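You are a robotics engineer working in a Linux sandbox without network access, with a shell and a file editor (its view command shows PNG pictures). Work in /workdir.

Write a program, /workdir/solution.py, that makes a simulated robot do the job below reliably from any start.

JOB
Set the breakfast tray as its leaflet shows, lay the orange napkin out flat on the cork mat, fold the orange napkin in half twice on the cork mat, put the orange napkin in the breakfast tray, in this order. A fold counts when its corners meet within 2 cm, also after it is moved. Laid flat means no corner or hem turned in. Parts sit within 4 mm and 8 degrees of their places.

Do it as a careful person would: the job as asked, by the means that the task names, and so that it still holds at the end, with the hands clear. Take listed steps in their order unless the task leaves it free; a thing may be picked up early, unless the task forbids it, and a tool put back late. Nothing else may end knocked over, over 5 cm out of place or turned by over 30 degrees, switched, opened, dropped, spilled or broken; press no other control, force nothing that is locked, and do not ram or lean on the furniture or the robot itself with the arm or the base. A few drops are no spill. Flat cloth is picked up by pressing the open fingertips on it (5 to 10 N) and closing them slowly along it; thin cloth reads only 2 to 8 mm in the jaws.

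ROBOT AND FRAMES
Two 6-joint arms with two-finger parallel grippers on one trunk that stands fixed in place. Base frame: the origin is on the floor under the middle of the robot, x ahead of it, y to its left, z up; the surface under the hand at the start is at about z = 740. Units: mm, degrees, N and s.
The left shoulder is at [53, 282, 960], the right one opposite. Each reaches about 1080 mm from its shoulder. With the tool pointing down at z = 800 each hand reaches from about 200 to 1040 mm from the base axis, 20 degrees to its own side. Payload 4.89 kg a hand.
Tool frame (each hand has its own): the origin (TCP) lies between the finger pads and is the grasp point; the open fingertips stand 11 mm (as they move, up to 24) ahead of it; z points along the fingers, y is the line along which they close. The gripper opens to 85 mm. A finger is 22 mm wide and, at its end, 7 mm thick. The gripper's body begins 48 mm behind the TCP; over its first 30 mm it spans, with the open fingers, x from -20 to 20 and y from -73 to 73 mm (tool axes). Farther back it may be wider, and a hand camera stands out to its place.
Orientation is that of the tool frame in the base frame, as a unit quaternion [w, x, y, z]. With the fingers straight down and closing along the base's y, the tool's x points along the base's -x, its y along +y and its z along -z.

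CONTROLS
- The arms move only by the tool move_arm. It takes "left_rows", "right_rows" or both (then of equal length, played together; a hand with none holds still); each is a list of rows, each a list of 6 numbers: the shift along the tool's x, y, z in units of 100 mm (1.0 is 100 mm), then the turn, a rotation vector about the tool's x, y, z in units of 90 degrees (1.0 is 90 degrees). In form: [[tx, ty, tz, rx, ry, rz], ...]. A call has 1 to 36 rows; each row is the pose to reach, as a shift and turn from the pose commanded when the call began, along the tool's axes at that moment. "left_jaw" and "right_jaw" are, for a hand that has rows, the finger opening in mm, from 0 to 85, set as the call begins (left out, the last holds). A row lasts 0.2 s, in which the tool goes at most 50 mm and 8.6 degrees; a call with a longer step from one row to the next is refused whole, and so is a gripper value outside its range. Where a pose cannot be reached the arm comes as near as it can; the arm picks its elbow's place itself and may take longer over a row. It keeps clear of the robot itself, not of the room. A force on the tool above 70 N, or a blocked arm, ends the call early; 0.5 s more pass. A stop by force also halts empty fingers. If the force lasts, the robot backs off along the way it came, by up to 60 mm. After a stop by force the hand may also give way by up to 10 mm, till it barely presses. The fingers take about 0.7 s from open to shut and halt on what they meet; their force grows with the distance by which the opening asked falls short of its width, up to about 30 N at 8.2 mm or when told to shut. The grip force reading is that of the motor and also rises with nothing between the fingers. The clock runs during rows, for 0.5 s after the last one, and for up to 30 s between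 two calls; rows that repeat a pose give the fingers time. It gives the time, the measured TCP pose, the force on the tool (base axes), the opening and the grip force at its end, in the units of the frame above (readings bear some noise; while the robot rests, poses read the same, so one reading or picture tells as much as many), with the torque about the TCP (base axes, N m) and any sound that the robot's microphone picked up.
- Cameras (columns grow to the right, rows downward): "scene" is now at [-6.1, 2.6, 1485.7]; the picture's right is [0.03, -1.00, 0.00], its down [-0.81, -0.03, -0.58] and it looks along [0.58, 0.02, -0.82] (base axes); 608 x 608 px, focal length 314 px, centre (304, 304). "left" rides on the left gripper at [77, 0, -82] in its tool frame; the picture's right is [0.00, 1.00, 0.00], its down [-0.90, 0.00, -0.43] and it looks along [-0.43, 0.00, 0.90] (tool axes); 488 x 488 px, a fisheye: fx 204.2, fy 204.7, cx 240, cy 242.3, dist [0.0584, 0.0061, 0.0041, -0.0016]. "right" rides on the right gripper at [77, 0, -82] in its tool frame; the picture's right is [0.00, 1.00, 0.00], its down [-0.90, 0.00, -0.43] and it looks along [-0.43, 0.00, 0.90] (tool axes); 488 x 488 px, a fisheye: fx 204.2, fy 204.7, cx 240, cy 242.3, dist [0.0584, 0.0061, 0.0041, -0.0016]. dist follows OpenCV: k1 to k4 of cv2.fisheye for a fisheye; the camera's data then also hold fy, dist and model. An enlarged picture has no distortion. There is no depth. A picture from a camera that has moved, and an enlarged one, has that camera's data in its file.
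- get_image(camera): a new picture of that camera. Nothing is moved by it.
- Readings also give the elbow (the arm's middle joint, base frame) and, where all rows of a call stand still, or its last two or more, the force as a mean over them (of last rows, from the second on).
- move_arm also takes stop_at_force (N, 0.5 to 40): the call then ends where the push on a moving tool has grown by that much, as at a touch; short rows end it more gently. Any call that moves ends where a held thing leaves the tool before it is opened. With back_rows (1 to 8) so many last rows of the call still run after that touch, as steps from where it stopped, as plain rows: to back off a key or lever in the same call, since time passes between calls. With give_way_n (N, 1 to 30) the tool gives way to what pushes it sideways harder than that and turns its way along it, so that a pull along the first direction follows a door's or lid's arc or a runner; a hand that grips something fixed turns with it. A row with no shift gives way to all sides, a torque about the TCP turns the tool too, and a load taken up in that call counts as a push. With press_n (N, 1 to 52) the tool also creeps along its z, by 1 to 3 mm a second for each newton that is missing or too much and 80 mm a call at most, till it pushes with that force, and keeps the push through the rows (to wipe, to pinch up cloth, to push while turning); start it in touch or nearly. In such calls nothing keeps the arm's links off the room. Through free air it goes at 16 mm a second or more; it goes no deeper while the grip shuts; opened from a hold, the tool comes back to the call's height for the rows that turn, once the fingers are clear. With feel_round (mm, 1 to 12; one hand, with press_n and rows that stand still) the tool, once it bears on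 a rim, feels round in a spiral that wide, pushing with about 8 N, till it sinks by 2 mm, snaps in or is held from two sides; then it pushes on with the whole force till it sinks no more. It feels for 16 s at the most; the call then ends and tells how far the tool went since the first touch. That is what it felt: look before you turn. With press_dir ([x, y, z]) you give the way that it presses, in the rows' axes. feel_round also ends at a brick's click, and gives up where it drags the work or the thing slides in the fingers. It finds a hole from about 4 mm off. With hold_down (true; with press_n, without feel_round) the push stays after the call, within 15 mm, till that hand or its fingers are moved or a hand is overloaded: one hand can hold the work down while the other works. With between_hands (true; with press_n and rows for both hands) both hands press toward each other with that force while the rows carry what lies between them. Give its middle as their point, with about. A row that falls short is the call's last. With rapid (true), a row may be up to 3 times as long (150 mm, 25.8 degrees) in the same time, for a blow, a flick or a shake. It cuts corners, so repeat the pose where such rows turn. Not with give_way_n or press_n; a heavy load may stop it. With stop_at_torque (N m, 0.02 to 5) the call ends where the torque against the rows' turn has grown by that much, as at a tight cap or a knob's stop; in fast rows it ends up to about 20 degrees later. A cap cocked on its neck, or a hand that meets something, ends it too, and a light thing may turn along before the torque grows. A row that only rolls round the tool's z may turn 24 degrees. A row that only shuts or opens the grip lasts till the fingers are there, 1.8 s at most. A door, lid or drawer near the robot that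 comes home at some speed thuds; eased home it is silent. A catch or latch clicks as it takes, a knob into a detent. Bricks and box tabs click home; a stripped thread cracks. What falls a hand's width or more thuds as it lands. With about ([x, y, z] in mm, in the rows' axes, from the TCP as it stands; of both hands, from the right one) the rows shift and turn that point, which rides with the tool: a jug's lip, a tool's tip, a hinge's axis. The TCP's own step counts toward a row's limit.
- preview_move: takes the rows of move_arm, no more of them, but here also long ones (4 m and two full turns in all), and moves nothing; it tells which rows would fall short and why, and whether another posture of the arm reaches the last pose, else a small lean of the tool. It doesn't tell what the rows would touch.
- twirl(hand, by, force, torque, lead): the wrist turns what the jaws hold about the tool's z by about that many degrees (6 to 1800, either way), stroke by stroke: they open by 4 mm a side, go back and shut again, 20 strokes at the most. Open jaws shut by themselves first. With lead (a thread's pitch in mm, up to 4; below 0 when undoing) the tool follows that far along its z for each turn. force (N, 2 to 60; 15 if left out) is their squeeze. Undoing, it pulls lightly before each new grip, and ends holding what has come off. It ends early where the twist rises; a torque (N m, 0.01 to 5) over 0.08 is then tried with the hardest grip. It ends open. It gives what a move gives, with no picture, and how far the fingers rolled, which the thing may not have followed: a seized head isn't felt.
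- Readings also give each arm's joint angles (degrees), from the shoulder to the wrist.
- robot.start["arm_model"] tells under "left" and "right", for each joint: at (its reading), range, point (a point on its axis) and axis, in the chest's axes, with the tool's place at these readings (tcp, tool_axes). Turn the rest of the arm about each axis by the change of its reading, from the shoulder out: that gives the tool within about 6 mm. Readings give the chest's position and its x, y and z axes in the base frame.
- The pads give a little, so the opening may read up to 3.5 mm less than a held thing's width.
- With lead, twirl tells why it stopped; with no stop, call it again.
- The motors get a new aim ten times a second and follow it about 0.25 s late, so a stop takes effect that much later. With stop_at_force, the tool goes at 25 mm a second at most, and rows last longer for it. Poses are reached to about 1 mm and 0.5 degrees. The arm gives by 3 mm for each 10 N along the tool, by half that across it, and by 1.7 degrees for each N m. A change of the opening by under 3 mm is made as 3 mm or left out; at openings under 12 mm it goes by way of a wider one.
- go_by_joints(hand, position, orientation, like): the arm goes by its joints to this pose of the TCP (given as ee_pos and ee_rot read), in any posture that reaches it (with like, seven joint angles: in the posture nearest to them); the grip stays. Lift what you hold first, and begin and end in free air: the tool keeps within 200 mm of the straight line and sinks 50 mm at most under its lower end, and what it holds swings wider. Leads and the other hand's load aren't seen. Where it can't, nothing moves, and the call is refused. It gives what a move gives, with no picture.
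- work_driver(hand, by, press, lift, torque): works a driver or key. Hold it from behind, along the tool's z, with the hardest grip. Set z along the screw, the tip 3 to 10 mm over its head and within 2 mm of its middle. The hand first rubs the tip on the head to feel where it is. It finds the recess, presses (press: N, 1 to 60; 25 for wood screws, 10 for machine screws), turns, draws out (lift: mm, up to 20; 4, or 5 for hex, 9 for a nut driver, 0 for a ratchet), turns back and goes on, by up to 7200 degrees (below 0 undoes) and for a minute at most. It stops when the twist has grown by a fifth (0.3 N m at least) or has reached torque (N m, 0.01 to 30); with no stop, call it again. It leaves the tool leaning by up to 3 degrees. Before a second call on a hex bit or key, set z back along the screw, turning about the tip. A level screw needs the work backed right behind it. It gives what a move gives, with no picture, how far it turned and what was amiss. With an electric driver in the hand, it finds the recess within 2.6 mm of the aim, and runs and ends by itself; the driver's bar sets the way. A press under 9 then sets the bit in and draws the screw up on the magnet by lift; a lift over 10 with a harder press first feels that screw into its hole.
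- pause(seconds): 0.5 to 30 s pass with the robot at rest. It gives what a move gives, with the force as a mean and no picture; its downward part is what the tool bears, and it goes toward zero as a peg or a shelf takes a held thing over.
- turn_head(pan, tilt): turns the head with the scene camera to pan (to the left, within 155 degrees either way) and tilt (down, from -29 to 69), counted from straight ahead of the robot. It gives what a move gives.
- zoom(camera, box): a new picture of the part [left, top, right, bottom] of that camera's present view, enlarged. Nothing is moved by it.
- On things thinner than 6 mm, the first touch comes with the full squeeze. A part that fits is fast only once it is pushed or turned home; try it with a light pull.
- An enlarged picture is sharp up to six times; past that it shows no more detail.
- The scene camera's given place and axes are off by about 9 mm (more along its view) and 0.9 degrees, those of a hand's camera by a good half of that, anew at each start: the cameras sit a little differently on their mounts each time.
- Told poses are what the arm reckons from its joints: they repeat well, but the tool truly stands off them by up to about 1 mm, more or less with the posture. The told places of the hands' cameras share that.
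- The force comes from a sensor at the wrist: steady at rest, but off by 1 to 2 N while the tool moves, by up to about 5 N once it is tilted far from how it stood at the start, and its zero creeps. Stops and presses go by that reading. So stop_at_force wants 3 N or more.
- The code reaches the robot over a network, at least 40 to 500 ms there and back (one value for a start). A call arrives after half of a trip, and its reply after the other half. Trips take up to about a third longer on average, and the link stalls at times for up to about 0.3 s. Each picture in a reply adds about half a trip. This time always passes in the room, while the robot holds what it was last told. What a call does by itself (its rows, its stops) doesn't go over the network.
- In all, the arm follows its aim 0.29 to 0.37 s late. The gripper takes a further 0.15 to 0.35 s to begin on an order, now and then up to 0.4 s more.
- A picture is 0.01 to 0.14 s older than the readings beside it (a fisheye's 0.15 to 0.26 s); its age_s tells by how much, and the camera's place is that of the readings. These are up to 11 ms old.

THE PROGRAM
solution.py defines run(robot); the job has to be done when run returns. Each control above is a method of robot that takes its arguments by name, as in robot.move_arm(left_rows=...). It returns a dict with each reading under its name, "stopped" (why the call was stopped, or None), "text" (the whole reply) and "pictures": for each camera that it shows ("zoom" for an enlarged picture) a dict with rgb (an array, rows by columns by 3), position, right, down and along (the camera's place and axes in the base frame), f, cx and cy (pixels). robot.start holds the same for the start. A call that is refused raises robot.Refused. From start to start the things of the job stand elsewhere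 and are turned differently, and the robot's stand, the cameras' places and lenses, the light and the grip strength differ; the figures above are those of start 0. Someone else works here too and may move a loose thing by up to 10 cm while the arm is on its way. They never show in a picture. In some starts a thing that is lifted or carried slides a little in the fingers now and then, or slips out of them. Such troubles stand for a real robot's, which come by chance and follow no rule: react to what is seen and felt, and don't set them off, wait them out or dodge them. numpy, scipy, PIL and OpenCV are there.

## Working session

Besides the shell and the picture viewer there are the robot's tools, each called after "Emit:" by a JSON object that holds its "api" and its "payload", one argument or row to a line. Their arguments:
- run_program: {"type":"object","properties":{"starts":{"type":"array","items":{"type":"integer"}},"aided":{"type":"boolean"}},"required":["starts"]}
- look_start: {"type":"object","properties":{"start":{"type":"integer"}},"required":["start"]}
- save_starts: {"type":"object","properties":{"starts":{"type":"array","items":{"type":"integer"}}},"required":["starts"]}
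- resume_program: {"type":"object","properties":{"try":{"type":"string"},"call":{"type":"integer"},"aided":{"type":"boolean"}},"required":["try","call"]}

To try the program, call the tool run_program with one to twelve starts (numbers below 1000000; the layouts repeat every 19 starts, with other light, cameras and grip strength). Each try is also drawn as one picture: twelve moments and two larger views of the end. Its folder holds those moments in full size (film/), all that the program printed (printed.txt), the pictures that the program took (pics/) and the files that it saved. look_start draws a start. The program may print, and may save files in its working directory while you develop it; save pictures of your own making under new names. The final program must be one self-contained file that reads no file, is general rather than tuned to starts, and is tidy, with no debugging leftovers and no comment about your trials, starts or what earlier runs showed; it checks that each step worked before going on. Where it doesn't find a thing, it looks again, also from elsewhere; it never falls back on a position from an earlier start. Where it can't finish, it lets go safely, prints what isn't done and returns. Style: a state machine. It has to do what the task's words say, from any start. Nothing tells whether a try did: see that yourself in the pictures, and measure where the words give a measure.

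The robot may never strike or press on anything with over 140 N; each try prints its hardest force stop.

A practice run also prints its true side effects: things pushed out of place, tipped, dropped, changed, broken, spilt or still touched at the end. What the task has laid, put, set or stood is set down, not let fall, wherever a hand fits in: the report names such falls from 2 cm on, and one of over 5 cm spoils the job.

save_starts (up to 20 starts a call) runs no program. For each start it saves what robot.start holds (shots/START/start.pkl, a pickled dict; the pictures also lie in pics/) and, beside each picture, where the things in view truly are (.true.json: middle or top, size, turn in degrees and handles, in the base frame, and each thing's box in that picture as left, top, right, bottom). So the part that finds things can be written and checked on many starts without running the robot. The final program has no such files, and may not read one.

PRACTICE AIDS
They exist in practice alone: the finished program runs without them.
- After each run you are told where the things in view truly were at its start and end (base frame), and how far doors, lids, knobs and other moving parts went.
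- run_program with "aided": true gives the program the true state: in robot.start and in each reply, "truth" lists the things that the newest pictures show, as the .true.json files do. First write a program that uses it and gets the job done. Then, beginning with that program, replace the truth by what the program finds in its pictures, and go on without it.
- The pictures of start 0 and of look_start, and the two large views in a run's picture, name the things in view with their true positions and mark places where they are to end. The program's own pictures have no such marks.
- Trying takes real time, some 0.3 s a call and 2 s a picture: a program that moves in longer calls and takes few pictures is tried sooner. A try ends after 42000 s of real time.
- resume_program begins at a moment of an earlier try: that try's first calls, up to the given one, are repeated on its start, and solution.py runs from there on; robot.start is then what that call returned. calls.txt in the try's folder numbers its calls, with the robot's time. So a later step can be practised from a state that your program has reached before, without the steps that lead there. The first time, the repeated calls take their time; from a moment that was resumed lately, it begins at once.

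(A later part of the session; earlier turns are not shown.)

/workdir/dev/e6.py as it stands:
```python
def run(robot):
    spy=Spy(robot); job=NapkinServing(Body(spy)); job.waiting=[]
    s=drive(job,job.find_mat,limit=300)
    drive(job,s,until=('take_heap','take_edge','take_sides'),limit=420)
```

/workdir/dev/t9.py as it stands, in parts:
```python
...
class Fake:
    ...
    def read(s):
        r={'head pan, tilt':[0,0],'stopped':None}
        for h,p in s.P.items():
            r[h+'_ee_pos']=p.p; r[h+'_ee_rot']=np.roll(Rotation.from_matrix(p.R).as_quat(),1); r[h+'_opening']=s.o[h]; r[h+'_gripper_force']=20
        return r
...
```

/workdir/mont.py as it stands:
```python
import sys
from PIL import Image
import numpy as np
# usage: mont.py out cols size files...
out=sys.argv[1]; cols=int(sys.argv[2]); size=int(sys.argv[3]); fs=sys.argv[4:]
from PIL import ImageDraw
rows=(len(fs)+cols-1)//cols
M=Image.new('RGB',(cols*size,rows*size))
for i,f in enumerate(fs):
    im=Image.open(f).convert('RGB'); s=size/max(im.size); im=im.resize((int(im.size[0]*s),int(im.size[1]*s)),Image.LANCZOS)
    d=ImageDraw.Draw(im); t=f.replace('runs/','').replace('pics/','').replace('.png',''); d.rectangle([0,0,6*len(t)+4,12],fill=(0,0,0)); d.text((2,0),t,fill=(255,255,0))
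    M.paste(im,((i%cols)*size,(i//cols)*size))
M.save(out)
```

Emit:
{"api": "run_program", "payload": {
  "starts": [0,1,2,3,4,5,7,9,10,11,13,15],
  "aided": true
}}

```text
start 0: the program ran to its end; ended at 357 s after 143 calls; force stops 0; side effects: none; picture: runs/035_start0/film.png
truly, at the start (base frame, mm): egg cup middle [620.0, -327.0, 763.0], turned -99.0 degrees; boiled egg middle [646.0, -480.0, 767.0], turned 27.0 degrees; salt pot middle [620.0, -168.0, 768.0], turned 9.0 degrees; pepper pot middle [616.0, -104.0, 768.0], turned 99.0 degrees; little jam jar middle [578.0, -243.0, 762.0], turned 9.0 degrees; orange napkin middle [728.0, 420.0, 760.0], its own corners [[690.0, 433.0, 743.0], [741.0, 335.0, 743.0], [768.0, 535.0, 752.0], [696.0, 510.0, 740.0]], 22% lying open; cork mat top [763.0, 125.0, 743.0], turned -90.0 degrees; breakfast tray top [788.0, -220.0, 746.0], turned -90.0 degrees; egg ring middle [606.0, -402.0, 746.0], turned -90.0 degrees; breakfast tray middle [788.0, -260.0, 752.0], turned -90.0 degrees
truly, at the end (base frame, mm): egg cup middle [620.0, -327.0, 763.0], turned -99.0 degrees; boiled egg middle [646.0, -480.0, 767.0], turned 27.0 degrees; salt pot middle [620.0, -168.0, 768.0], turned 9.0 degrees; pepper pot middle [616.0, -104.0, 768.0], turned 99.0 degrees; little jam jar middle [578.0, -243.0, 762.0], turned 9.0 degrees; orange napkin middle [693.0, 68.0, 757.0], its own corners [[686.0, 165.0, 744.0], [686.0, 110.0, 744.0], [643.0, 69.0, 766.0], [688.0, 178.0, 744.0]], 29% lying open; cork mat top [763.0, 125.0, 743.0], turned -90.0 degrees; breakfast tray top [783.0, -235.0, 746.0], turned -89.0 degrees; breakfast tray leaflet middle [1066.0, -170.0, 873.0], turned -90.0 degrees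; egg ring middle [606.0, -402.0, 746.0], turned -90.0 degrees; breakfast tray middle [783.0, -275.0, 752.0], turned -89.0 degrees

start 1: the program ran to its end; ended at 320 s after 125 calls; force stops 0; side effects: none; picture: runs/035_start1/film.png
truly, at the start (base frame, mm): egg cup middle [499.0, -271.0, 763.0], turned -81.0 degrees; boiled egg middle [517.0, -383.0, 771.0], turned -94.0 degrees; salt pot middle [513.0, -181.0, 768.0], turned -163.0 degrees; pepper pot middle [530.0, -61.0, 768.0], turned -5.0 degrees; little jam jar middle [514.0, -457.0, 762.0], turned 66.0 degrees; orange napkin middle [657.0, 454.0, 758.0], its own corners [[615.0, 467.0, 745.0], [640.0, 379.0, 741.0], [657.0, 536.0, 756.0], [644.0, 545.0, 741.0]], 20% lying open; cork mat top [663.0, 175.0, 743.0], turned -90.0 degrees; breakfast tray top [688.0, -170.0, 746.0], turned -90.0 degrees; breakfast tray middle [688.0, -210.0, 752.0], turned -90.0 degrees; breakfast tray leaflet middle [981.0, -174.0, 873.0], turned -92.0 degrees; egg ring middle [517.0, -383.0, 746.0], turned -94.0 degrees
truly, at the end (base frame, mm): egg cup middle [499.0, -271.0, 763.0], turned -81.0 degrees; boiled egg middle [517.0, -383.0, 771.0], turned -94.0 degrees; salt pot middle [513.0, -181.0, 768.0], turned -163.0 degrees; pepper pot middle [530.0, -61.0, 768.0], turned -5.0 degrees; little jam jar middle [514.0, -457.0, 762.0], turned 66.0 degrees; orange napkin middle [652.0, 175.0, 744.0], its own corners [[504.0, 32.0, 744.0], [503.0, 313.0, 744.0], [792.0, 324.0, 744.0], [793.0, 30.0, 747.0]], 99% lying open; cork mat top [663.0, 175.0, 743.0], turned -90.0 degrees; breakfast tray top [688.0, -170.0, 746.0], turned -90.0 degrees; brownie middle [588.0, -762.0, 762.0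], turned -87.0 degrees; egg ring middle [517.0, -383.0, 746.0], turned -94.0 degrees

start 2: the program ran to its end; ended at 376 s after 134 calls; force stops 0; side effects: none; picture: runs/035_start2/film.png
truly, at the start (base frame, mm): egg cup middle [447.0, -326.0, 763.0], turned 118.0 degrees; boiled egg middle [447.0, -642.0, 767.0], turned 97.0 degrees; salt pot middle [469.0, -488.0, 768.0], turned 155.0 degrees; pepper pot middle [407.0, -242.0, 768.0], turned 135.0 degrees; little jam jar middle [456.0, -409.0, 762.0], turned 104.0 degrees; orange napkin middle [592.0, 258.0, 761.0], its own corners [[566.0, 282.0, 741.0], [604.0, 178.0, 743.0], [542.0, 284.0, 741.0], [581.0, 364.0, 741.0]], 19% lying open; cork mat top [613.0, -25.0, 743.0], turned -90.0 degrees; breakfast tray top [638.0, -370.0, 746.0], turned -90.0 degrees; egg ring middle [456.0, -552.0, 746.0], turned -90.0 degrees; breakfast tray middle [638.0, -410.0, 752.0], turned -90.0 degrees
truly, at the end (base frame, mm): egg cup middle [447.0, -326.0, 763.0], turned 118.0 degrees; boiled egg middle [447.0, -642.0, 767.0], turned 97.0 degrees; salt pot middle [469.0, -488.0, 768.0], turned 155.0 degrees; pepper pot middle [407.0, -242.0, 768.0], turned 135.0 degrees; little jam jar middle [456.0, -409.0, 762.0], turned 104.0 degrees; orange napkin middle [654.0, -87.0, 750.0], its own corners [[576.0, -61.0, 757.0], [583.0, -36.0, 744.0], [715.0, -88.0, 750.0], [643.0, -186.0, 749.0]], 41% lying open; cork mat top [613.0, -25.0, 743.0], turned -90.0 degrees; breakfast tray top [638.0, -370.0, 746.0], turned -90.0 degrees; rack post middle [493.0, 720.0, 872.0], turned -90.0 degrees; rack post middle [563.0, 720.0, 872.0], turned -90.0 degrees; rack post middle [633.0, 720.0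, 872.0], turned -90.0 degrees; rack post middle [703.0, 720.0, 872.0], turned -90.0 degrees

start 3: the program ran to its end; ended at 390 s after 156 calls; force stops 0; side effects: none; picture: runs/035_start3/film.png
truly, at the start (base frame, mm): egg cup middle [571.0, -322.0, 763.0], turned 68.0 degrees; boiled egg middle [647.0, -475.0, 771.0], turned -109.0 degrees; salt pot middle [564.0, -122.0, 768.0], turned -96.0 degrees; pepper pot middle [552.0, -205.0, 768.0], turned -65.0 degrees; little jam jar middle [554.0, -532.0, 762.0], turned -89.0 degrees; orange napkin middle [789.0, 429.0, 760.0], its own corners [[772.0, 451.0, 741.0], [758.0, 347.0, 742.0], [908.0, 485.0, 741.0], [837.0, 514.0, 741.0]], 26% lying open; cork mat top [713.0, 125.0, 743.0], turned -90.0 degrees; breakfast tray top [738.0, -220.0, 746.0], turned -90.0 degrees; breakfast tray middle [738.0, -260.0, 752.0], turned -90.0 degrees; egg ring middle [647.0, -475.0, 746.0], turned -109.0 degrees; breakfast tray leaflet middle [1030.0, -212.0, 873.0], turned -92.0 degrees
truly, at the end (base frame, mm): egg cup middle [571.0, -322.0, 763.0], turned 68.0 degrees; boiled egg middle [647.0, -475.0, 771.0], turned -109.0 degrees; salt pot middle [564.0, -122.0, 768.0], turned -96.0 degrees; pepper pot middle [552.0, -205.0, 768.0], turned -65.0 degrees; little jam jar middle [554.0, -532.0, 762.0], turned -89.0 degrees; orange napkin middle [671.0, 100.0, 753.0], its own corners [[666.0, 212.0, 746.0], [585.0, 94.0, 747.0], [647.0, 162.0, 744.0], [657.0, 196.0, 744.0]], 30% lying open; cork mat top [713.0, 125.0, 743.0], turned -90.0 degrees; breakfast tray top [738.0, -220.0, 746.0], turned -90.0 degrees; breakfast tray leaflet middle [1030.0, -212.0, 873.0], turned -92.0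 degrees; egg ring middle [647.0, -475.0, 746.0], turned -109.0 degrees

start 4: the program ran to its end; ended at 432 s after 160 calls; force stops 0; side effects: none; picture: runs/035_start4/film.png
truly, at the start (base frame, mm): egg cup middle [506.0, -329.0, 763.0], turned -80.0 degrees; boiled egg middle [517.0, -405.0, 771.0], turned -71.0 degrees; salt pot middle [478.0, -104.0, 768.0], turned 72.0 degrees; pepper pot middle [605.0, -482.0, 768.0], turned 123.0 degrees; little jam jar middle [509.0, -222.0, 762.0], turned -91.0 degrees; orange napkin middle [658.0, 467.0, 762.0], its own corners [[655.0, 504.0, 741.0], [620.0, 389.0, 741.0], [645.0, 458.0, 795.0], [721.0, 575.0, 741.0]], 23% lying open; cork mat top [663.0, 125.0, 743.0], turned -90.0 degrees; breakfast tray top [688.0, -220.0, 746.0], turned -90.0 degrees; egg ring middle [517.0, -405.0, 746.0], turned -71.0 degrees; breakfast tray middle [688.0, -260.0, 752.0], turned -90.0 degrees
truly, at the end (base frame, mm): egg cup middle [506.0, -329.0, 763.0], turned -80.0 degrees; boiled egg middle [517.0, -405.0, 771.0], turned -71.0 degrees; salt pot middle [478.0, -104.0, 768.0], turned 72.0 degrees; pepper pot middle [605.0, -482.0, 768.0], turned 123.0 degrees; little jam jar middle [509.0, -222.0, 762.0], turned -91.0 degrees; orange napkin middle [641.0, 46.0, 751.0], its own corners [[645.0, 148.0, 744.0], [720.0, 118.0, 745.0], [676.0, 57.0, 744.0], [645.0, 129.0, 753.0]], 32% lying open; cork mat top [663.0, 125.0, 743.0], turned -90.0 degrees; breakfast tray top [691.0, -226.0, 746.0], turned -91.0 degrees; breakfast tray middle [690.0, -265.0, 752.0], turned -91.0 degrees; breakfast tray leaflet middle [961.0, -266.0, 873.0], turned -96.0 degrees; egg ring middle [517.0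, -405.0, 746.0], turned -71.0 degrees

start 5: the program ran to its end; ended at 309 s after 126 calls; force stops 0; side effects: none; picture: runs/035_start5/film.png
truly, at the start (base frame, mm): egg cup middle [664.0, -596.0, 763.0], turned -92.0 degrees; boiled egg middle [548.0, -504.0, 771.0], turned -95.0 degrees; salt pot middle [573.0, -223.0, 768.0], turned 11.0 degrees; pepper pot middle [561.0, -445.0, 768.0], turned 94.0 degrees; little jam jar middle [560.0, -346.0, 762.0], turned -82.0 degrees; orange napkin middle [692.0, 333.0, 762.0], its own corners [[673.0, 370.0, 742.0], [653.0, 260.0, 742.0], [642.0, 349.0, 786.0], [725.0, 424.0, 741.0]], 18% lying open; cork mat top [713.0, 25.0, 743.0], turned -90.0 degrees; breakfast tray top [738.0, -320.0, 746.0], turned -90.0 degrees; egg ring middle [548.0, -504.0, 746.0], turned -95.0 degrees; breakfast tray middle [738.0, -360.0, 752.0], turned -90.0 degrees
truly, at the end (base frame, mm): egg cup middle [664.0, -596.0, 763.0], turned -92.0 degrees; boiled egg middle [548.0, -504.0, 771.0], turned -95.0 degrees; salt pot middle [573.0, -223.0, 768.0], turned 11.0 degrees; pepper pot middle [561.0, -445.0, 768.0], turned 94.0 degrees; little jam jar middle [560.0, -346.0, 762.0], turned -82.0 degrees; orange napkin middle [697.0, -56.0, 754.0], its own corners [[532.0, -62.0, 744.0], [668.0, 24.0, 745.0], [725.0, 30.0, 748.0], [679.0, 24.0, 744.0]], 30% lying open; cork mat top [713.0, 25.0, 743.0], turned -90.0 degrees; breakfast tray top [738.0, -320.0, 746.0], turned -90.0 degrees; breakfast tray middle [738.0, -360.0, 752.0], turned -90.0 degrees; breakfast tray leaflet middle [1000.0, -387.0, 873.0], turned -82.0 degrees; egg ring middle [548.0, -504.0, 746.0], turned -95.0 degrees

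start 7: the program ran to its end; ended at 312 s after 125 calls; force stops 0; side effects: none; picture: runs/035_start7/film.png
truly, at the start (base frame, mm): egg cup middle [556.0, -425.0, 763.0], turned -90.0 degrees; boiled egg middle [548.0, -316.0, 767.0], turned 102.0 degrees; salt pot middle [523.0, -228.0, 768.0], turned -170.0 degrees; pepper pot middle [577.0, -231.0, 768.0], turned 34.0 degrees; little jam jar middle [612.0, -629.0, 762.0], turned -178.0 degrees; orange napkin middle [715.0, 349.0, 760.0], its own corners [[705.0, 367.0, 741.0], [676.0, 255.0, 743.0], [681.0, 328.0, 787.0], [772.0, 451.0, 741.0]], 22% lying open; cork mat top [713.0, 25.0, 743.0], turned -90.0 degrees; breakfast tray top [738.0, -320.0, 746.0], turned -90.0 degrees; egg ring middle [556.0, -502.0, 746.0], turned -90.0 degrees; breakfast tray middle [738.0, -360.0, 752.0], turned -90.0 degrees
truly, at the end (base frame, mm): egg cup middle [556.0, -425.0, 763.0], turned -90.0 degrees; boiled egg middle [548.0, -316.0, 767.0], turned 102.0 degrees; salt pot middle [523.0, -228.0, 768.0], turned -170.0 degrees; pepper pot middle [577.0, -231.0, 768.0], turned 34.0 degrees; little jam jar middle [612.0, -629.0, 762.0], turned -178.0 degrees; orange napkin middle [702.0, 23.0, 744.0], its own corners [[846.0, 161.0, 756.0], [555.0, 165.0, 745.0], [553.0, -121.0, 744.0], [837.0, -114.0, 756.0]], 99% lying open; cork mat top [713.0, 25.0, 743.0], turned -90.0 degrees; breakfast tray top [738.0, -320.0, 746.0], turned -90.0 degrees; egg ring middle [556.0, -502.0, 746.0], turned -90.0 degrees

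start 9: the program ran to its end; ended at 321 s after 116 calls; force stops 0; side effects: none; picture: runs/035_start9/film.png
truly, at the start (base frame, mm): egg cup middle [645.0, -373.0, 763.0], turned -8.0 degrees; boiled egg middle [673.0, -515.0, 767.0], turned -106.0 degrees; salt pot middle [653.0, -188.0, 768.0], turned 72.0 degrees; pepper pot middle [759.0, -527.0, 768.0], turned 44.0 degrees; little jam jar middle [667.0, -300.0, 762.0], turned 73.0 degrees; orange napkin middle [785.0, 366.0, 763.0], its own corners [[781.0, 395.0, 741.0], [769.0, 280.0, 742.0], [754.0, 336.0, 786.0], [818.0, 465.0, 741.0]], 19% lying open; cork mat top [813.0, 75.0, 743.0], turned -90.0 degrees; breakfast tray top [838.0, -270.0, 746.0], turned -90.0 degrees; egg ring middle [656.0, -452.0, 746.0], turned -90.0 degrees; breakfast tray middle [838.0, -310.0, 752.0], turned -90.0 degrees
truly, at the end (base frame, mm): egg cup middle [645.0, -373.0, 763.0], turned -8.0 degrees; boiled egg middle [673.0, -515.0, 767.0], turned -106.0 degrees; salt pot middle [653.0, -188.0, 768.0], turned 72.0 degrees; pepper pot middle [759.0, -527.0, 768.0], turned 44.0 degrees; little jam jar middle [667.0, -300.0, 762.0], turned 73.0 degrees; orange napkin middle [879.0, 31.0, 748.0], its own corners [[723.0, 108.0, 744.0], [929.0, 113.0, 761.0], [834.0, -11.0, 755.0], [844.0, -148.0, 751.0]], 59% lying open; cork mat top [813.0, 75.0, 743.0], turned -90.0 degrees; breakfast tray top [836.0, -274.0, 746.0], turned -90.0 degrees; egg ring middle [656.0, -452.0, 746.0], turned -90.0 degrees

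start 10: the program ran to its end; ended at 317 s after 132 calls; force stops 1, the hardest at 90 N; side effects: none; picture: runs/035_start10/film.png
truly, at the start (base frame, mm): egg cup middle [304.0, -320.0, 763.0], turned -86.0 degrees; boiled egg middle [357.0, -513.0, 767.0], turned -100.0 degrees; salt pot middle [276.0, -90.0, 768.0], turned -67.0 degrees; pepper pot middle [273.0, -212.0, 768.0], turned 132.0 degrees; little jam jar middle [332.0, -235.0, 762.0], turned -95.0 degrees; orange napkin middle [419.0, 458.0, 762.0], its own corners [[398.0, 476.0, 741.0], [432.0, 374.0, 743.0], [368.0, 499.0, 754.0], [419.0, 560.0, 741.0]], 17% lying open; cork mat top [463.0, 125.0, 743.0], turned -90.0 degrees; breakfast tray top [488.0, -220.0, 746.0], turned -90.0 degrees; breakfast tray middle [488.0, -260.0, 752.0], turned -90.0 degrees; breakfast tray leaflet middle [796.0, -89.0, 873.0], turned -82.0 degrees; egg ring middle [306.0, -402.0, 746.0], turned -90.0 degrees
truly, at the end (base frame, mm): egg cup middle [304.0, -320.0, 763.0], turned -86.0 degrees; boiled egg middle [357.0, -513.0, 767.0], turned -100.0 degrees; salt pot middle [276.0, -90.0, 768.0], turned -67.0 degrees; pepper pot middle [273.0, -212.0, 768.0], turned 132.0 degrees; little jam jar middle [332.0, -235.0, 762.0], turned -95.0 degrees; orange napkin middle [285.0, 125.0, 737.0], its own corners [[267.0, -21.0, 751.0], [259.0, 247.0, 753.0], [399.0, 272.0, 744.0], [387.0, -21.0, 744.0]], 58% lying open; cork mat top [463.0, 125.0, 743.0], turned -90.0 degrees; breakfast tray top [484.0, -235.0, 746.0], turned -91.0 degrees; lemon square middle [488.0, -812.0, 762.0], turned -92.0 degrees; brownie middle [388.0, -812.0, 762.0], turned -87.0 degrees; egg ring middle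 [306.0, -402.0, 746.0], turned -90.0 degrees

start 11: the program ran to its end; ended at 335 s after 125 calls; force stops 0; side effects: none; picture: runs/035_start11/film.png
truly, at the start (base frame, mm): egg cup middle [749.0, -420.0, 763.0], turned -77.0 degrees; boiled egg middle [675.0, -278.0, 767.0], turned -47.0 degrees; salt pot middle [633.0, -57.0, 768.0], turned -101.0 degrees; pepper pot middle [627.0, -119.0, 768.0], turned -100.0 degrees; little jam jar middle [645.0, -186.0, 762.0], turned -13.0 degrees; orange napkin middle [843.0, 474.0, 759.0], its own corners [[812.0, 479.0, 743.0], [851.0, 384.0, 742.0], [792.0, 528.0, 764.0], [805.0, 546.0, 741.0]], 20% lying open; cork mat top [813.0, 175.0, 743.0], turned -90.0 degrees; breakfast tray top [838.0, -170.0, 746.0], turned -90.0 degrees; egg ring middle [656.0, -352.0, 746.0], turned -90.0 degrees; breakfast tray middle [838.0, -210.0, 752.0], turned -90.0 degrees
truly, at the end (base frame, mm): egg cup middle [749.0, -420.0, 763.0], turned -77.0 degrees; boiled egg middle [675.0, -278.0, 767.0], turned -47.0 degrees; salt pot middle [633.0, -57.0, 768.0], turned -101.0 degrees; pepper pot middle [627.0, -119.0, 768.0], turned -100.0 degrees; little jam jar middle [645.0, -186.0, 762.0], turned -13.0 degrees; orange napkin middle [806.0, 173.0, 745.0], its own corners [[944.0, 315.0, 754.0], [657.0, 313.0, 745.0], [659.0, 29.0, 744.0], [939.0, 29.0, 765.0]], 97% lying open; cork mat top [813.0, 175.0, 743.0], turned -90.0 degrees; breakfast tray top [838.0, -171.0, 746.0], turned -90.0 degrees; egg ring middle [656.0, -352.0, 746.0], turned -90.0 degrees

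start 13: the program ran to its end; ended at 334 s after 127 calls; force stops 0; side effects: none; picture: runs/035_start13/film.png
truly, at the start (base frame, mm): egg cup middle [676.0, -323.0, 763.0], turned -90.0 degrees; boiled egg middle [697.0, -496.0, 767.0], turned 25.0 degrees; salt pot middle [614.0, -178.0, 768.0], turned -75.0 degrees; pepper pot middle [650.0, -85.0, 768.0], turned -9.0 degrees; little jam jar middle [674.0, -253.0, 762.0], turned -64.0 degrees; orange napkin middle [879.0, 426.0, 762.0], its own corners [[844.0, 438.0, 743.0], [888.0, 346.0, 742.0], [842.0, 396.0, 780.0], [839.0, 506.0, 741.0]], 18% lying open; cork mat top [813.0, 125.0, 743.0], turned -90.0 degrees; breakfast tray top [838.0, -220.0, 746.0], turned -90.0 degrees; egg ring middle [656.0, -402.0, 746.0], turned -90.0 degrees; breakfast tray middle [838.0, -260.0, 752.0], turned -90.0 degrees
truly, at the end (base frame, mm): egg cup middle [676.0, -323.0, 763.0], turned -90.0 degrees; boiled egg middle [697.0, -496.0, 767.0], turned 25.0 degrees; salt pot middle [614.0, -178.0, 768.0], turned -75.0 degrees; pepper pot middle [650.0, -85.0, 768.0], turned -9.0 degrees; little jam jar middle [674.0, -253.0, 762.0], turned -64.0 degrees; orange napkin middle [775.0, 331.0, 753.0], its own corners [[817.0, 218.0, 744.0], [689.0, 203.0, 743.0], [829.0, 306.0, 745.0], [835.0, 358.0, 746.0]], 32% lying open; cork mat top [813.0, 125.0, 743.0], turned -90.0 degrees; breakfast tray top [838.0, -220.0, 746.0], turned -90.0 degrees; rack post middle [833.0, 870.0, 872.0], turned -90.0 degrees; rack post middle [763.0, 870.0, 872.0], turned -90.0 degrees

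start 15: the program ran to its end; ended at 407 s after 178 calls; force stops 0; side effects: none; picture: runs/035_start15/film.png
truly, at the start (base frame, mm): egg cup middle [500.0, -469.0, 763.0], turned -94.0 degrees; boiled egg middle [535.0, -650.0, 767.0], turned -106.0 degrees; salt pot middle [523.0, -261.0, 768.0], turned -31.0 degrees; pepper pot middle [501.0, -324.0, 768.0], turned 58.0 degrees; little jam jar middle [512.0, -405.0, 762.0], turned -91.0 degrees; orange napkin middle [691.0, 272.0, 760.0], its own corners [[650.0, 294.0, 742.0], [703.0, 197.0, 743.0], [687.0, 369.0, 761.0], [646.0, 351.0, 741.0]], 19% lying open; cork mat top [663.0, -25.0, 743.0], turned -90.0 degrees; breakfast tray top [688.0, -370.0, 746.0], turned -90.0 degrees; egg ring middle [506.0, -552.0, 746.0], turned -90.0 degrees; breakfast tray middle [688.0, -410.0, 752.0], turned -90.0 degrees
truly, at the end (base frame, mm): egg cup middle [500.0, -469.0, 763.0], turned -94.0 degrees; salt pot middle [523.0, -261.0, 768.0], turned -31.0 degrees; pepper pot middle [501.0, -324.0, 768.0], turned 58.0 degrees; little jam jar middle [512.0, -405.0, 762.0], turned -91.0 degrees; orange napkin middle [650.0, -3.0, 751.0], its own corners [[687.0, -14.0, 744.0], [607.0, 54.0, 759.0], [601.0, 103.0, 745.0], [731.0, 73.0, 744.0]], 33% lying open; cork mat top [663.0, -25.0, 743.0], turned -90.0 degrees; breakfast tray top [688.0, -370.0, 746.0], turned -90.0 degrees; rack post middle [543.0, 720.0, 872.0], turned -90.0 degrees; rack post middle [613.0, 720.0, 872.0], turned -90.0 degrees; rack post middle [683.0, 720.0, 872.0], turned -90.0 degrees
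```

```bash
cd /workdir; python3 sm.py 035 | sed 's/!S//g'
```

```text
035_start0   [143 356.8s r2309 (.22) choose find INS heap(.23) draw(.32) edge(.3) draw(.42) edge(.41) lay_across(.59) INS(.61) sides(.57) spread(.67) slide_back(.97) INS sides(.91) spread(.67) slide_back(.98) INS fold_once{2,6}(.49) fold_twice{120}(.29) INS
035_start1   [125 319.0s r2040 (.2) choose find INS heap(.22) draw(.32) edge(.31) draw(.43) edge(.42) lay_across(.57) next_edge(.54) lay_across(.71) INS(.71) sides(.67) spread(.61) slide_back(.99) INS sides(.89) spread(.61) slide_back(.99) INS
035_start2   [134 375.3s r3316 (.19) choose find INS heap(.19) draw(.3) edge(.29) draw(.34) edge(.34) draw(.4) edge(.39) lay_across(.48) next_edge(.47) lay_across(.48) next_edge(.48) lay_across(.43) next_edge(.41) lay_across(.39) next_edge(.36) lay_across(.4) next_edge INS
035_start3   [156 389.5s r2590 (.26) choose find INS heap(.25) draw(.27) edge(.27) draw(.37) edge(.36) draw(.42) edge(.41) lay_across(.63) INS(.63) sides(.6) spread(.59) slide_back(.95) INS sides(.9) spread(.61) slide_back(.98) INS fold_once{9,18}(.49) fold_twice{143}(.3) INS
035_start4   [160 429.9s r3275 (.23) choose find INS heap(.24) draw(.33) edge(.32) draw(.57) edge(.56) lay_across(.54) next_edge(.52) lay_across(.61) next_edge(.58) lay_across(.46) next_edge(.44) lay_across(.75) INS(.75) sides(.67) spread(.61) slide_back(.99) INS fold_once{6,7}(.51) fold_twice{96}
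035_start5   [126 308.8s r2031 (.18) choose find INS heap(.19) draw(.24) edge(.24) draw(.47) edge(.46) lay_across(.52) next_edge(.5) lay_across(.71) INS(.72) sides(.62) spread(.62) slide_back(.99) INS sides(.88) spread!L(.67) INS(.67) heap(.64) draw
035_start7   [125 311.8s r2232 (.22) choose find INS heap(.24) draw(.26) edge(.25) draw(.58) edge(.56) lay_across(.56) next_edge(.55) lay_across(.73) INS(.74) sides(.66) spread(.62) slide_back(.98) INS sides(.89) spread(.62) slide_back(.99) INS
035_start9   [116 320.8s r2480 (.19) choose find INS heap(.18) draw(.38) edge(.37) draw(.47) edge(.47) lay_across(.62) INS(.63) heap(.62) draw(.37) edge(.35) draw(.32) edge(.3) draw(.33) edge(.31) lay_across(.59) INS
035_start10   [132 317.0s r2018 (.17) choose find INS heap(.18) draw(.25) edge(.25) draw(.4) edge(.38) lay_across(.63) INS(.65) sides(.6) spread!R(.64) INS!R(.63) sides(.58) INS(.59) sides(.53) INS(.54) sides(.49) INS(.51) sides(.5) spread!R(.55) INS!R(.63) sides(.59) INS
035_start11   [125 333.9s r2412 (.2) choose find INS heap(.18) draw(.24) edge(.22) draw(.44) edge(.43) lay_across(.45) next_edge(.44) lay_across(.75) INS(.76) sides(.71) spread(.6) slide_back(.97) INS sides(.89) spread(.64) slide_back(.97) INS
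035_start13   [127 334.2s r3188 (.18) choose find INS heap(.17) draw(.21) edge(.2) draw(.17) edge(.15) draw(.16) edge(.14) draw(.16) edge(.15) draw(.21) edge(.2) draw(.17) edge(.17) draw(.2) edge(.19) draw
035_start15   [178 406.5s r2705 (.19) choose find INS heap(.18) draw(.3) edge(.28) draw(.37) edge(.37) draw(.52) edge(.51) lay_across(.62) INS(.62) sides(.57) spread(.63) slide_back(.96) INS sides(.89) spread(.64) slide_back(.96) INS sides(.9) spread(.63) slide_back(.97) INS fold_once{10,11}(.5) fold_twice{145}(.33) INS
```

```bash
cd /workdir
python3 - <<'P'
import glob,re,subprocess
fs=[]
for n in (0,3,4,15):
    d='runs/035_start%d'%n
    for a in open(d+'/log.txt').read().split('STATE '):
        if a.startswith('fold_'):
            m=int(re.findall(r'cloth (\d+)',a)[0]); fs.append('%s/c%02dw.jpg'%(d,m))
            if 'once' in a[:10]: fs+=['%s/c%02dz.jpg'%(d,m+k) for k in (1,2)]
subprocess.run(['python3','mont.py','pics/m.png','4','400']+fs)
P
for n in 0 15; do ./lg 035_start$n | sed -n '/STATE fold_once/,/RESULT fold_twice/p' | cut -c1-170| grep -v 'jaw=85\|jaw=52'; done
```

```text
STATE fold_once
 [112 281.1s] l=23 l_jaw=42.0 r=23 r_jaw=42.0 | l [751,255,810] o42.0 g0.1 | r [752,-18,807] o42.0 g0.1 
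 [113 282.3s] l=2 r=2 | l [750,254,770] o42.0 g0.0 | r [754,-19,769] o42.0 g0.0 
 [114 283.8s] press_n=7.0 l=3 r=3 | l [750,254,766] o42.8 g1.6 | r [755,-19,766] o42.4 g0.5 
 [115 286.6s] press_n=7.0 l=3 l_jaw=14.0 r=3 r_jaw=14.0 | l [750,253,768] o12.8 g1.2 | r [755,-19,768] o13.7 g1.3 
 nap [[620,264,744],[883,271,744],[896,-26,744],[627,-32,744]] 0.91 759.0
 [116 292.9s] l=3 l_jaw=0.0 r=3 r_jaw=0.0 | l [750,253,768] o4.4 g3.3 | r [755,-18,768] o4.4 g2.7 
 nap [[622,264,744],[880,269,744],[891,-27,744],[628,-33,744]] 0.9 761.0
 [117 295.0s] l=3 r=3 | l [749,254,854] o2.1 g30.6 | r [754,-19,854] o1.7 g29.5 
 nap [[656,265,744],[836,269,744],[849,-25,744],[660,-28,744]] 0.63 842.0
 [118 298.1s] l=11 r=11 | l [743,305,917] o2.1 g30.1 | r [551,114,917] o1.7 g29.6 
 nap [[769,300,760],[765,298,761],[548,101,754],[553,106,757]] 0.13 905.0
 [119 300.9s] r=10 l=10 | l [861,190,792] o2.1 g29.9 | r [666,-2,791] o1.7 g29.3 
 nap [[784,292,744],[788,283,744],[571,81,744],[570,87,743]] 0.48 780.0
 [120 302.8s] r=5 l=5 | l [884,165,772] o2.1 g30.2 | r [691,-27,774] o1.7 g30.1 
 nap [[802,271,744],[805,265,744],[590,61,744],[592,63,745]] 0.48 765.0
 nap [[802,271,744],[805,266,744],[590,61,744],[591,63,745]] 0.49 765.0
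 [122 306.3s] l=3 r=3 | l [885,165,829] o51.7 g0.0 | r [691,-27,829] o52.5 g0.1 
 -> cloth 11 area 0.508 [([694,-42],83),([901,160],86),([804,269],96),([591,62],95)]
RESULT fold_once sides [139.9 287.7 151.4 303] gaps [2.1 0.9 6.1 7] | open 0.49 top 765.0 z [744. 744. 744. 745.] d01,12,23,30,02,13 [ 5.8 297.1 2.4 296.3 298.4 295. ]
STATE fold_twice
 [127 319.4s] l=22 l_jaw=42.0 r=22 r_jaw=42.0 | l [690,171,885] o42.4 g0.1 | r [772,42,889] o41.6 g0.1 
 [128 321.4s] l=6 r=6 | l [684,175,809] o42.4 g0.0 | r [786,71,810] o41.6 g0.1 
 [129 322.7s] l=2 r=2 | l [693,166,772] o42.4 g0.0 | r [787,72,770] o41.6 g0.1 
 [130 324.2s] press_n=7.0 l=3 r=3 | l [695,165,768] o42.8 g1.1 | r [787,71,766] o42.0 g1.1 
 nap [[802,271,744],[805,265,744],[590,61,744],[592,65,744]] 0.49 757.0
 [131 327.1s] press_n=7.0 l=3 l_jaw=14.0 r=3 r_jaw=14.0 | l [696,165,769] o14.7 g2.5 | r [787,71,769] o14.5 g1.5 
 nap [[793,261,744],[797,259,744],[594,67,744],[598,74,744]] 0.46 761.0
 [132 333.3s] l=3 l_jaw=0.0 r=3 r_jaw=0.0 | l [695,165,769] o4.8 g5.7 | r [787,71,769] o7.6 g15.6 
 nap [[787,260,744],[790,258,744],[596,72,744],[601,80,744]] 0.45 761.0
 [133 335.5s] l=3 r=3 | l [693,165,853] o2.1 g29.8 | r [786,71,854] o1.7 g29.6 
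 nap [[740,230,744],[776,228,745],[631,83,744],[631,108,744]] 0.35 843.0
 [134 339.2s] l=14 r=14 | l [630,211,915] o2.1 g29.9 | r [563,97,916] o1.7 g29.9 
 nap [[641,211,759],[660,144,744],[616,88,744],[634,197,764]] 0.14 905.0
 [135 342.2s] r=10 l=10 | l [771,128,790] o2.1 g29.3 | r [705,14,792] o1.7 g30.1 
 nap [[663,180,744],[667,127,744],[622,79,756],[661,191,744]] 0.28 780.0
 [136 344.1s] r=5 l=5 | l [802,111,773] o2.1 g30.0 | r [735,-2,774] o1.7 g29.5 
 nap [[685,161,745],[686,110,744],[650,65,767],[687,172,744]] 0.28 788.0
 nap [[686,165,744],[686,110,744],[642,70,766],[687,176,744]] 0.28 782.0
 [138 348.3s] l=3 r=3 | l [802,111,828] o52.5 g0.1 | r [736,-2,829] o52.5 g0.1 
 nap [[686,165,744],[686,110,744],[643,69,766],[688,178,744]] 0.29 780.0
 -> cloth 14 area 0.315 [([817,104],90),([689,177],96),([580,24],92)]
RESULT fold_twice sides [162.3 164.9 149.9 206. ] gaps [16.5 8.6 2.2 17] | open 0.29 top 780.0 z [744. 744. 766. 744.] d01,12,23,30,02,13 [ 55. 63.4 120. 13.2 107.5 68. ]
STATE fold_once
 [148 347.5s] l=19 l_jaw=42.0 r=19 r_jaw=42.0 | l [636,114,809] o42.0 g0.1 | r [643,-157,810] o42.3 g0.0 
 [149 348.8s] l=2 r=2 | l [636,114,770] o42.0 g0.0 | r [644,-158,770] o42.3 g0.0 
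 [150 350.1s] press_n=7.0 l=3 r=3 | l [636,114,765] o42.3 g0.8 | r [644,-158,766] o42.9 g0.1 
 [151 352.5s] press_n=7.0 l=3 l_jaw=14.0 r=3 r_jaw=14.0 | l [636,113,767] o14.5 g0.9 | r [644,-158,768] o14.5 g1.4 
 nap [[779,-169,744],[515,-169,744],[507,126,746],[774,127,744]] 0.92 760.0
 [152 354.6s] l=3 l_jaw=0.0 r=3 r_jaw=0.0 | l [637,114,768] o2.0 g37.0 | r [645,-158,768] o2.0 g36.8 
 nap [[775,-168,744],[517,-169,744],[509,126,746],[769,128,744]] 0.89 763.0
 [153 356.0s] l=3 r=3 | l [635,114,855] o2.0 g36.4 | r [643,-159,855] o2.0 g37.2 
 nap [[730,-166,744],[556,-168,744],[542,124,747],[712,128,744]] 0.6 845.0
 [154 358.8s] l=10 r=10 | l [657,172,917] o2.0 g36.2 | r [465,-19,916] o2.0 g36.9 
 nap [[468,-26,763],[467,-27,764],[666,185,761],[682,161,766]] 0.13 907.0
 [155 361.6s] r=10 l=10 | l [774,56,792] o2.0 g37.2 | r [582,-137,791] o2.0 g36.5 
 nap [[494,-66,753],[489,-55,748],[694,157,749],[701,142,744]] 0.48 783.0
 [156 363.4s] r=5 l=5 | l [799,31,773] o2.0 g36.6 | r [606,-160,773] o2.0 g37.0 
 nap [[509,-83,744],[509,-74,744],[716,137,745],[717,126,744]] 0.49 763.0
 nap [[509,-83,745],[509,-73,744],[716,137,745],[717,126,744]] 0.5 760.0
 [158 366.6s] l=3 r=3 | l [799,32,830] o51.9 g0.0 | r [606,-160,829] o52.5 g0.1 
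 -> cloth 14 area 0.517 [([607,-179],85),([817,32],87),([716,138],92),([509,-75],89)]
RESULT fold_once sides [149.1 294.8 147.1 303] gaps [1.9 1.4 4.2 9] | open 0.5 top 760.0 z [745. 744. 745. 744.] d01,12,23,30,02,13 [ 10. 294.9 11.1 294.9 302.1 287]
STATE fold_twice
 [163 379.4s] l=19 l_jaw=42.0 r=19 r_jaw=42.0 | l [603,45,808] o42.3 g0.2 | r [704,-62,810] o42.3 g0.2 
 [164 380.5s] l=2 r=2 | l [610,32,772] o42.3 g0.1 | r [705,-62,770] o42.3 g0.0 
 [165 381.9s] press_n=7.0 l=3 r=3 | l [612,30,767] o42.9 g1.4 | r [705,-62,766] o42.9 g0.6 
 nap [[509,-83,745],[509,-73,744],[715,137,745],[717,126,744]] 0.5 757.0
 [166 385.1s] press_n=7.0 l=3 l_jaw=14.0 r=3 r_jaw=14.0 | l [612,29,769] o13.9 g1.4 | r [705,-62,768] o13.3 g0.1 
 nap [[516,-74,749],[520,-66,748],[707,127,750],[710,122,744]] 0.45 763.0
 [167 387.2s] l=3 l_jaw=0.0 r=3 r_jaw=0.0 | l [612,29,769] o2.0 g36.4 | r [705,-62,768] o6.4 g20.4 
 nap [[518,-68,751],[522,-58,749],[705,126,750],[710,121,744]] 0.45 767.0
 [168 388.6s] l=3 r=3 | l [611,31,852] o2.0 g37.1 | r [704,-61,854] o2.0 g4.0 
 nap [[554,-58,756],[549,-25,744],[667,103,747],[698,97,744]] 0.37 843.0
 [169 391.1s] l=8 r=8 | l [670,141,915] o2.0 g36.5 | r [762,48,916] o2.0 g3.1 
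 nap [[697,-7,758],[689,146,768],[681,164,761],[707,96,744]] 0.15 906.0
 [170 393.9s] l=10 r=10 | l [551,24,790] o2.0 g36.9 | r [646,-68,792] o2.0 g3.5 
 nap [[690,-13,744],[626,67,760],[625,117,745],[722,88,744]] 0.29 790.0
 [171 395.6s] l=5 r=5 | l [527,0,771] o2.0 g36.8 | r [622,-93,774] o2.3 g5.7 
 nap [[687,-14,743],[606,46,759],[602,96,747],[730,66,744]] 0.31 794.0
 nap [[687,-14,744],[607,54,760],[601,104,745],[731,73,744]] 0.32 789.0
 [173 398.9s] l=3 r=3 | l [527,0,830] o51.9 g0.2 | r [621,-93,829] o52.5 g0.0 
 nap [[687,-14,744],[607,54,759],[601,103,745],[731,73,744]] 0.33 788.0
 -> cloth 17 area 0.347 [([638,-100],116),([755,-37],117),([764,0],141),([732,74],93),([601,104],97),([516,-7],88)]
RESULT fold_twice sides [146. 247.6 264.2 130] gaps [ 3.3 85.9 1.7 0] | open 0.33 top 788.0 z [744. 759. 745. 744.] d01,12,23,30,02,13 [106.1 51.3 133.4 97.5 145.2 126]
```

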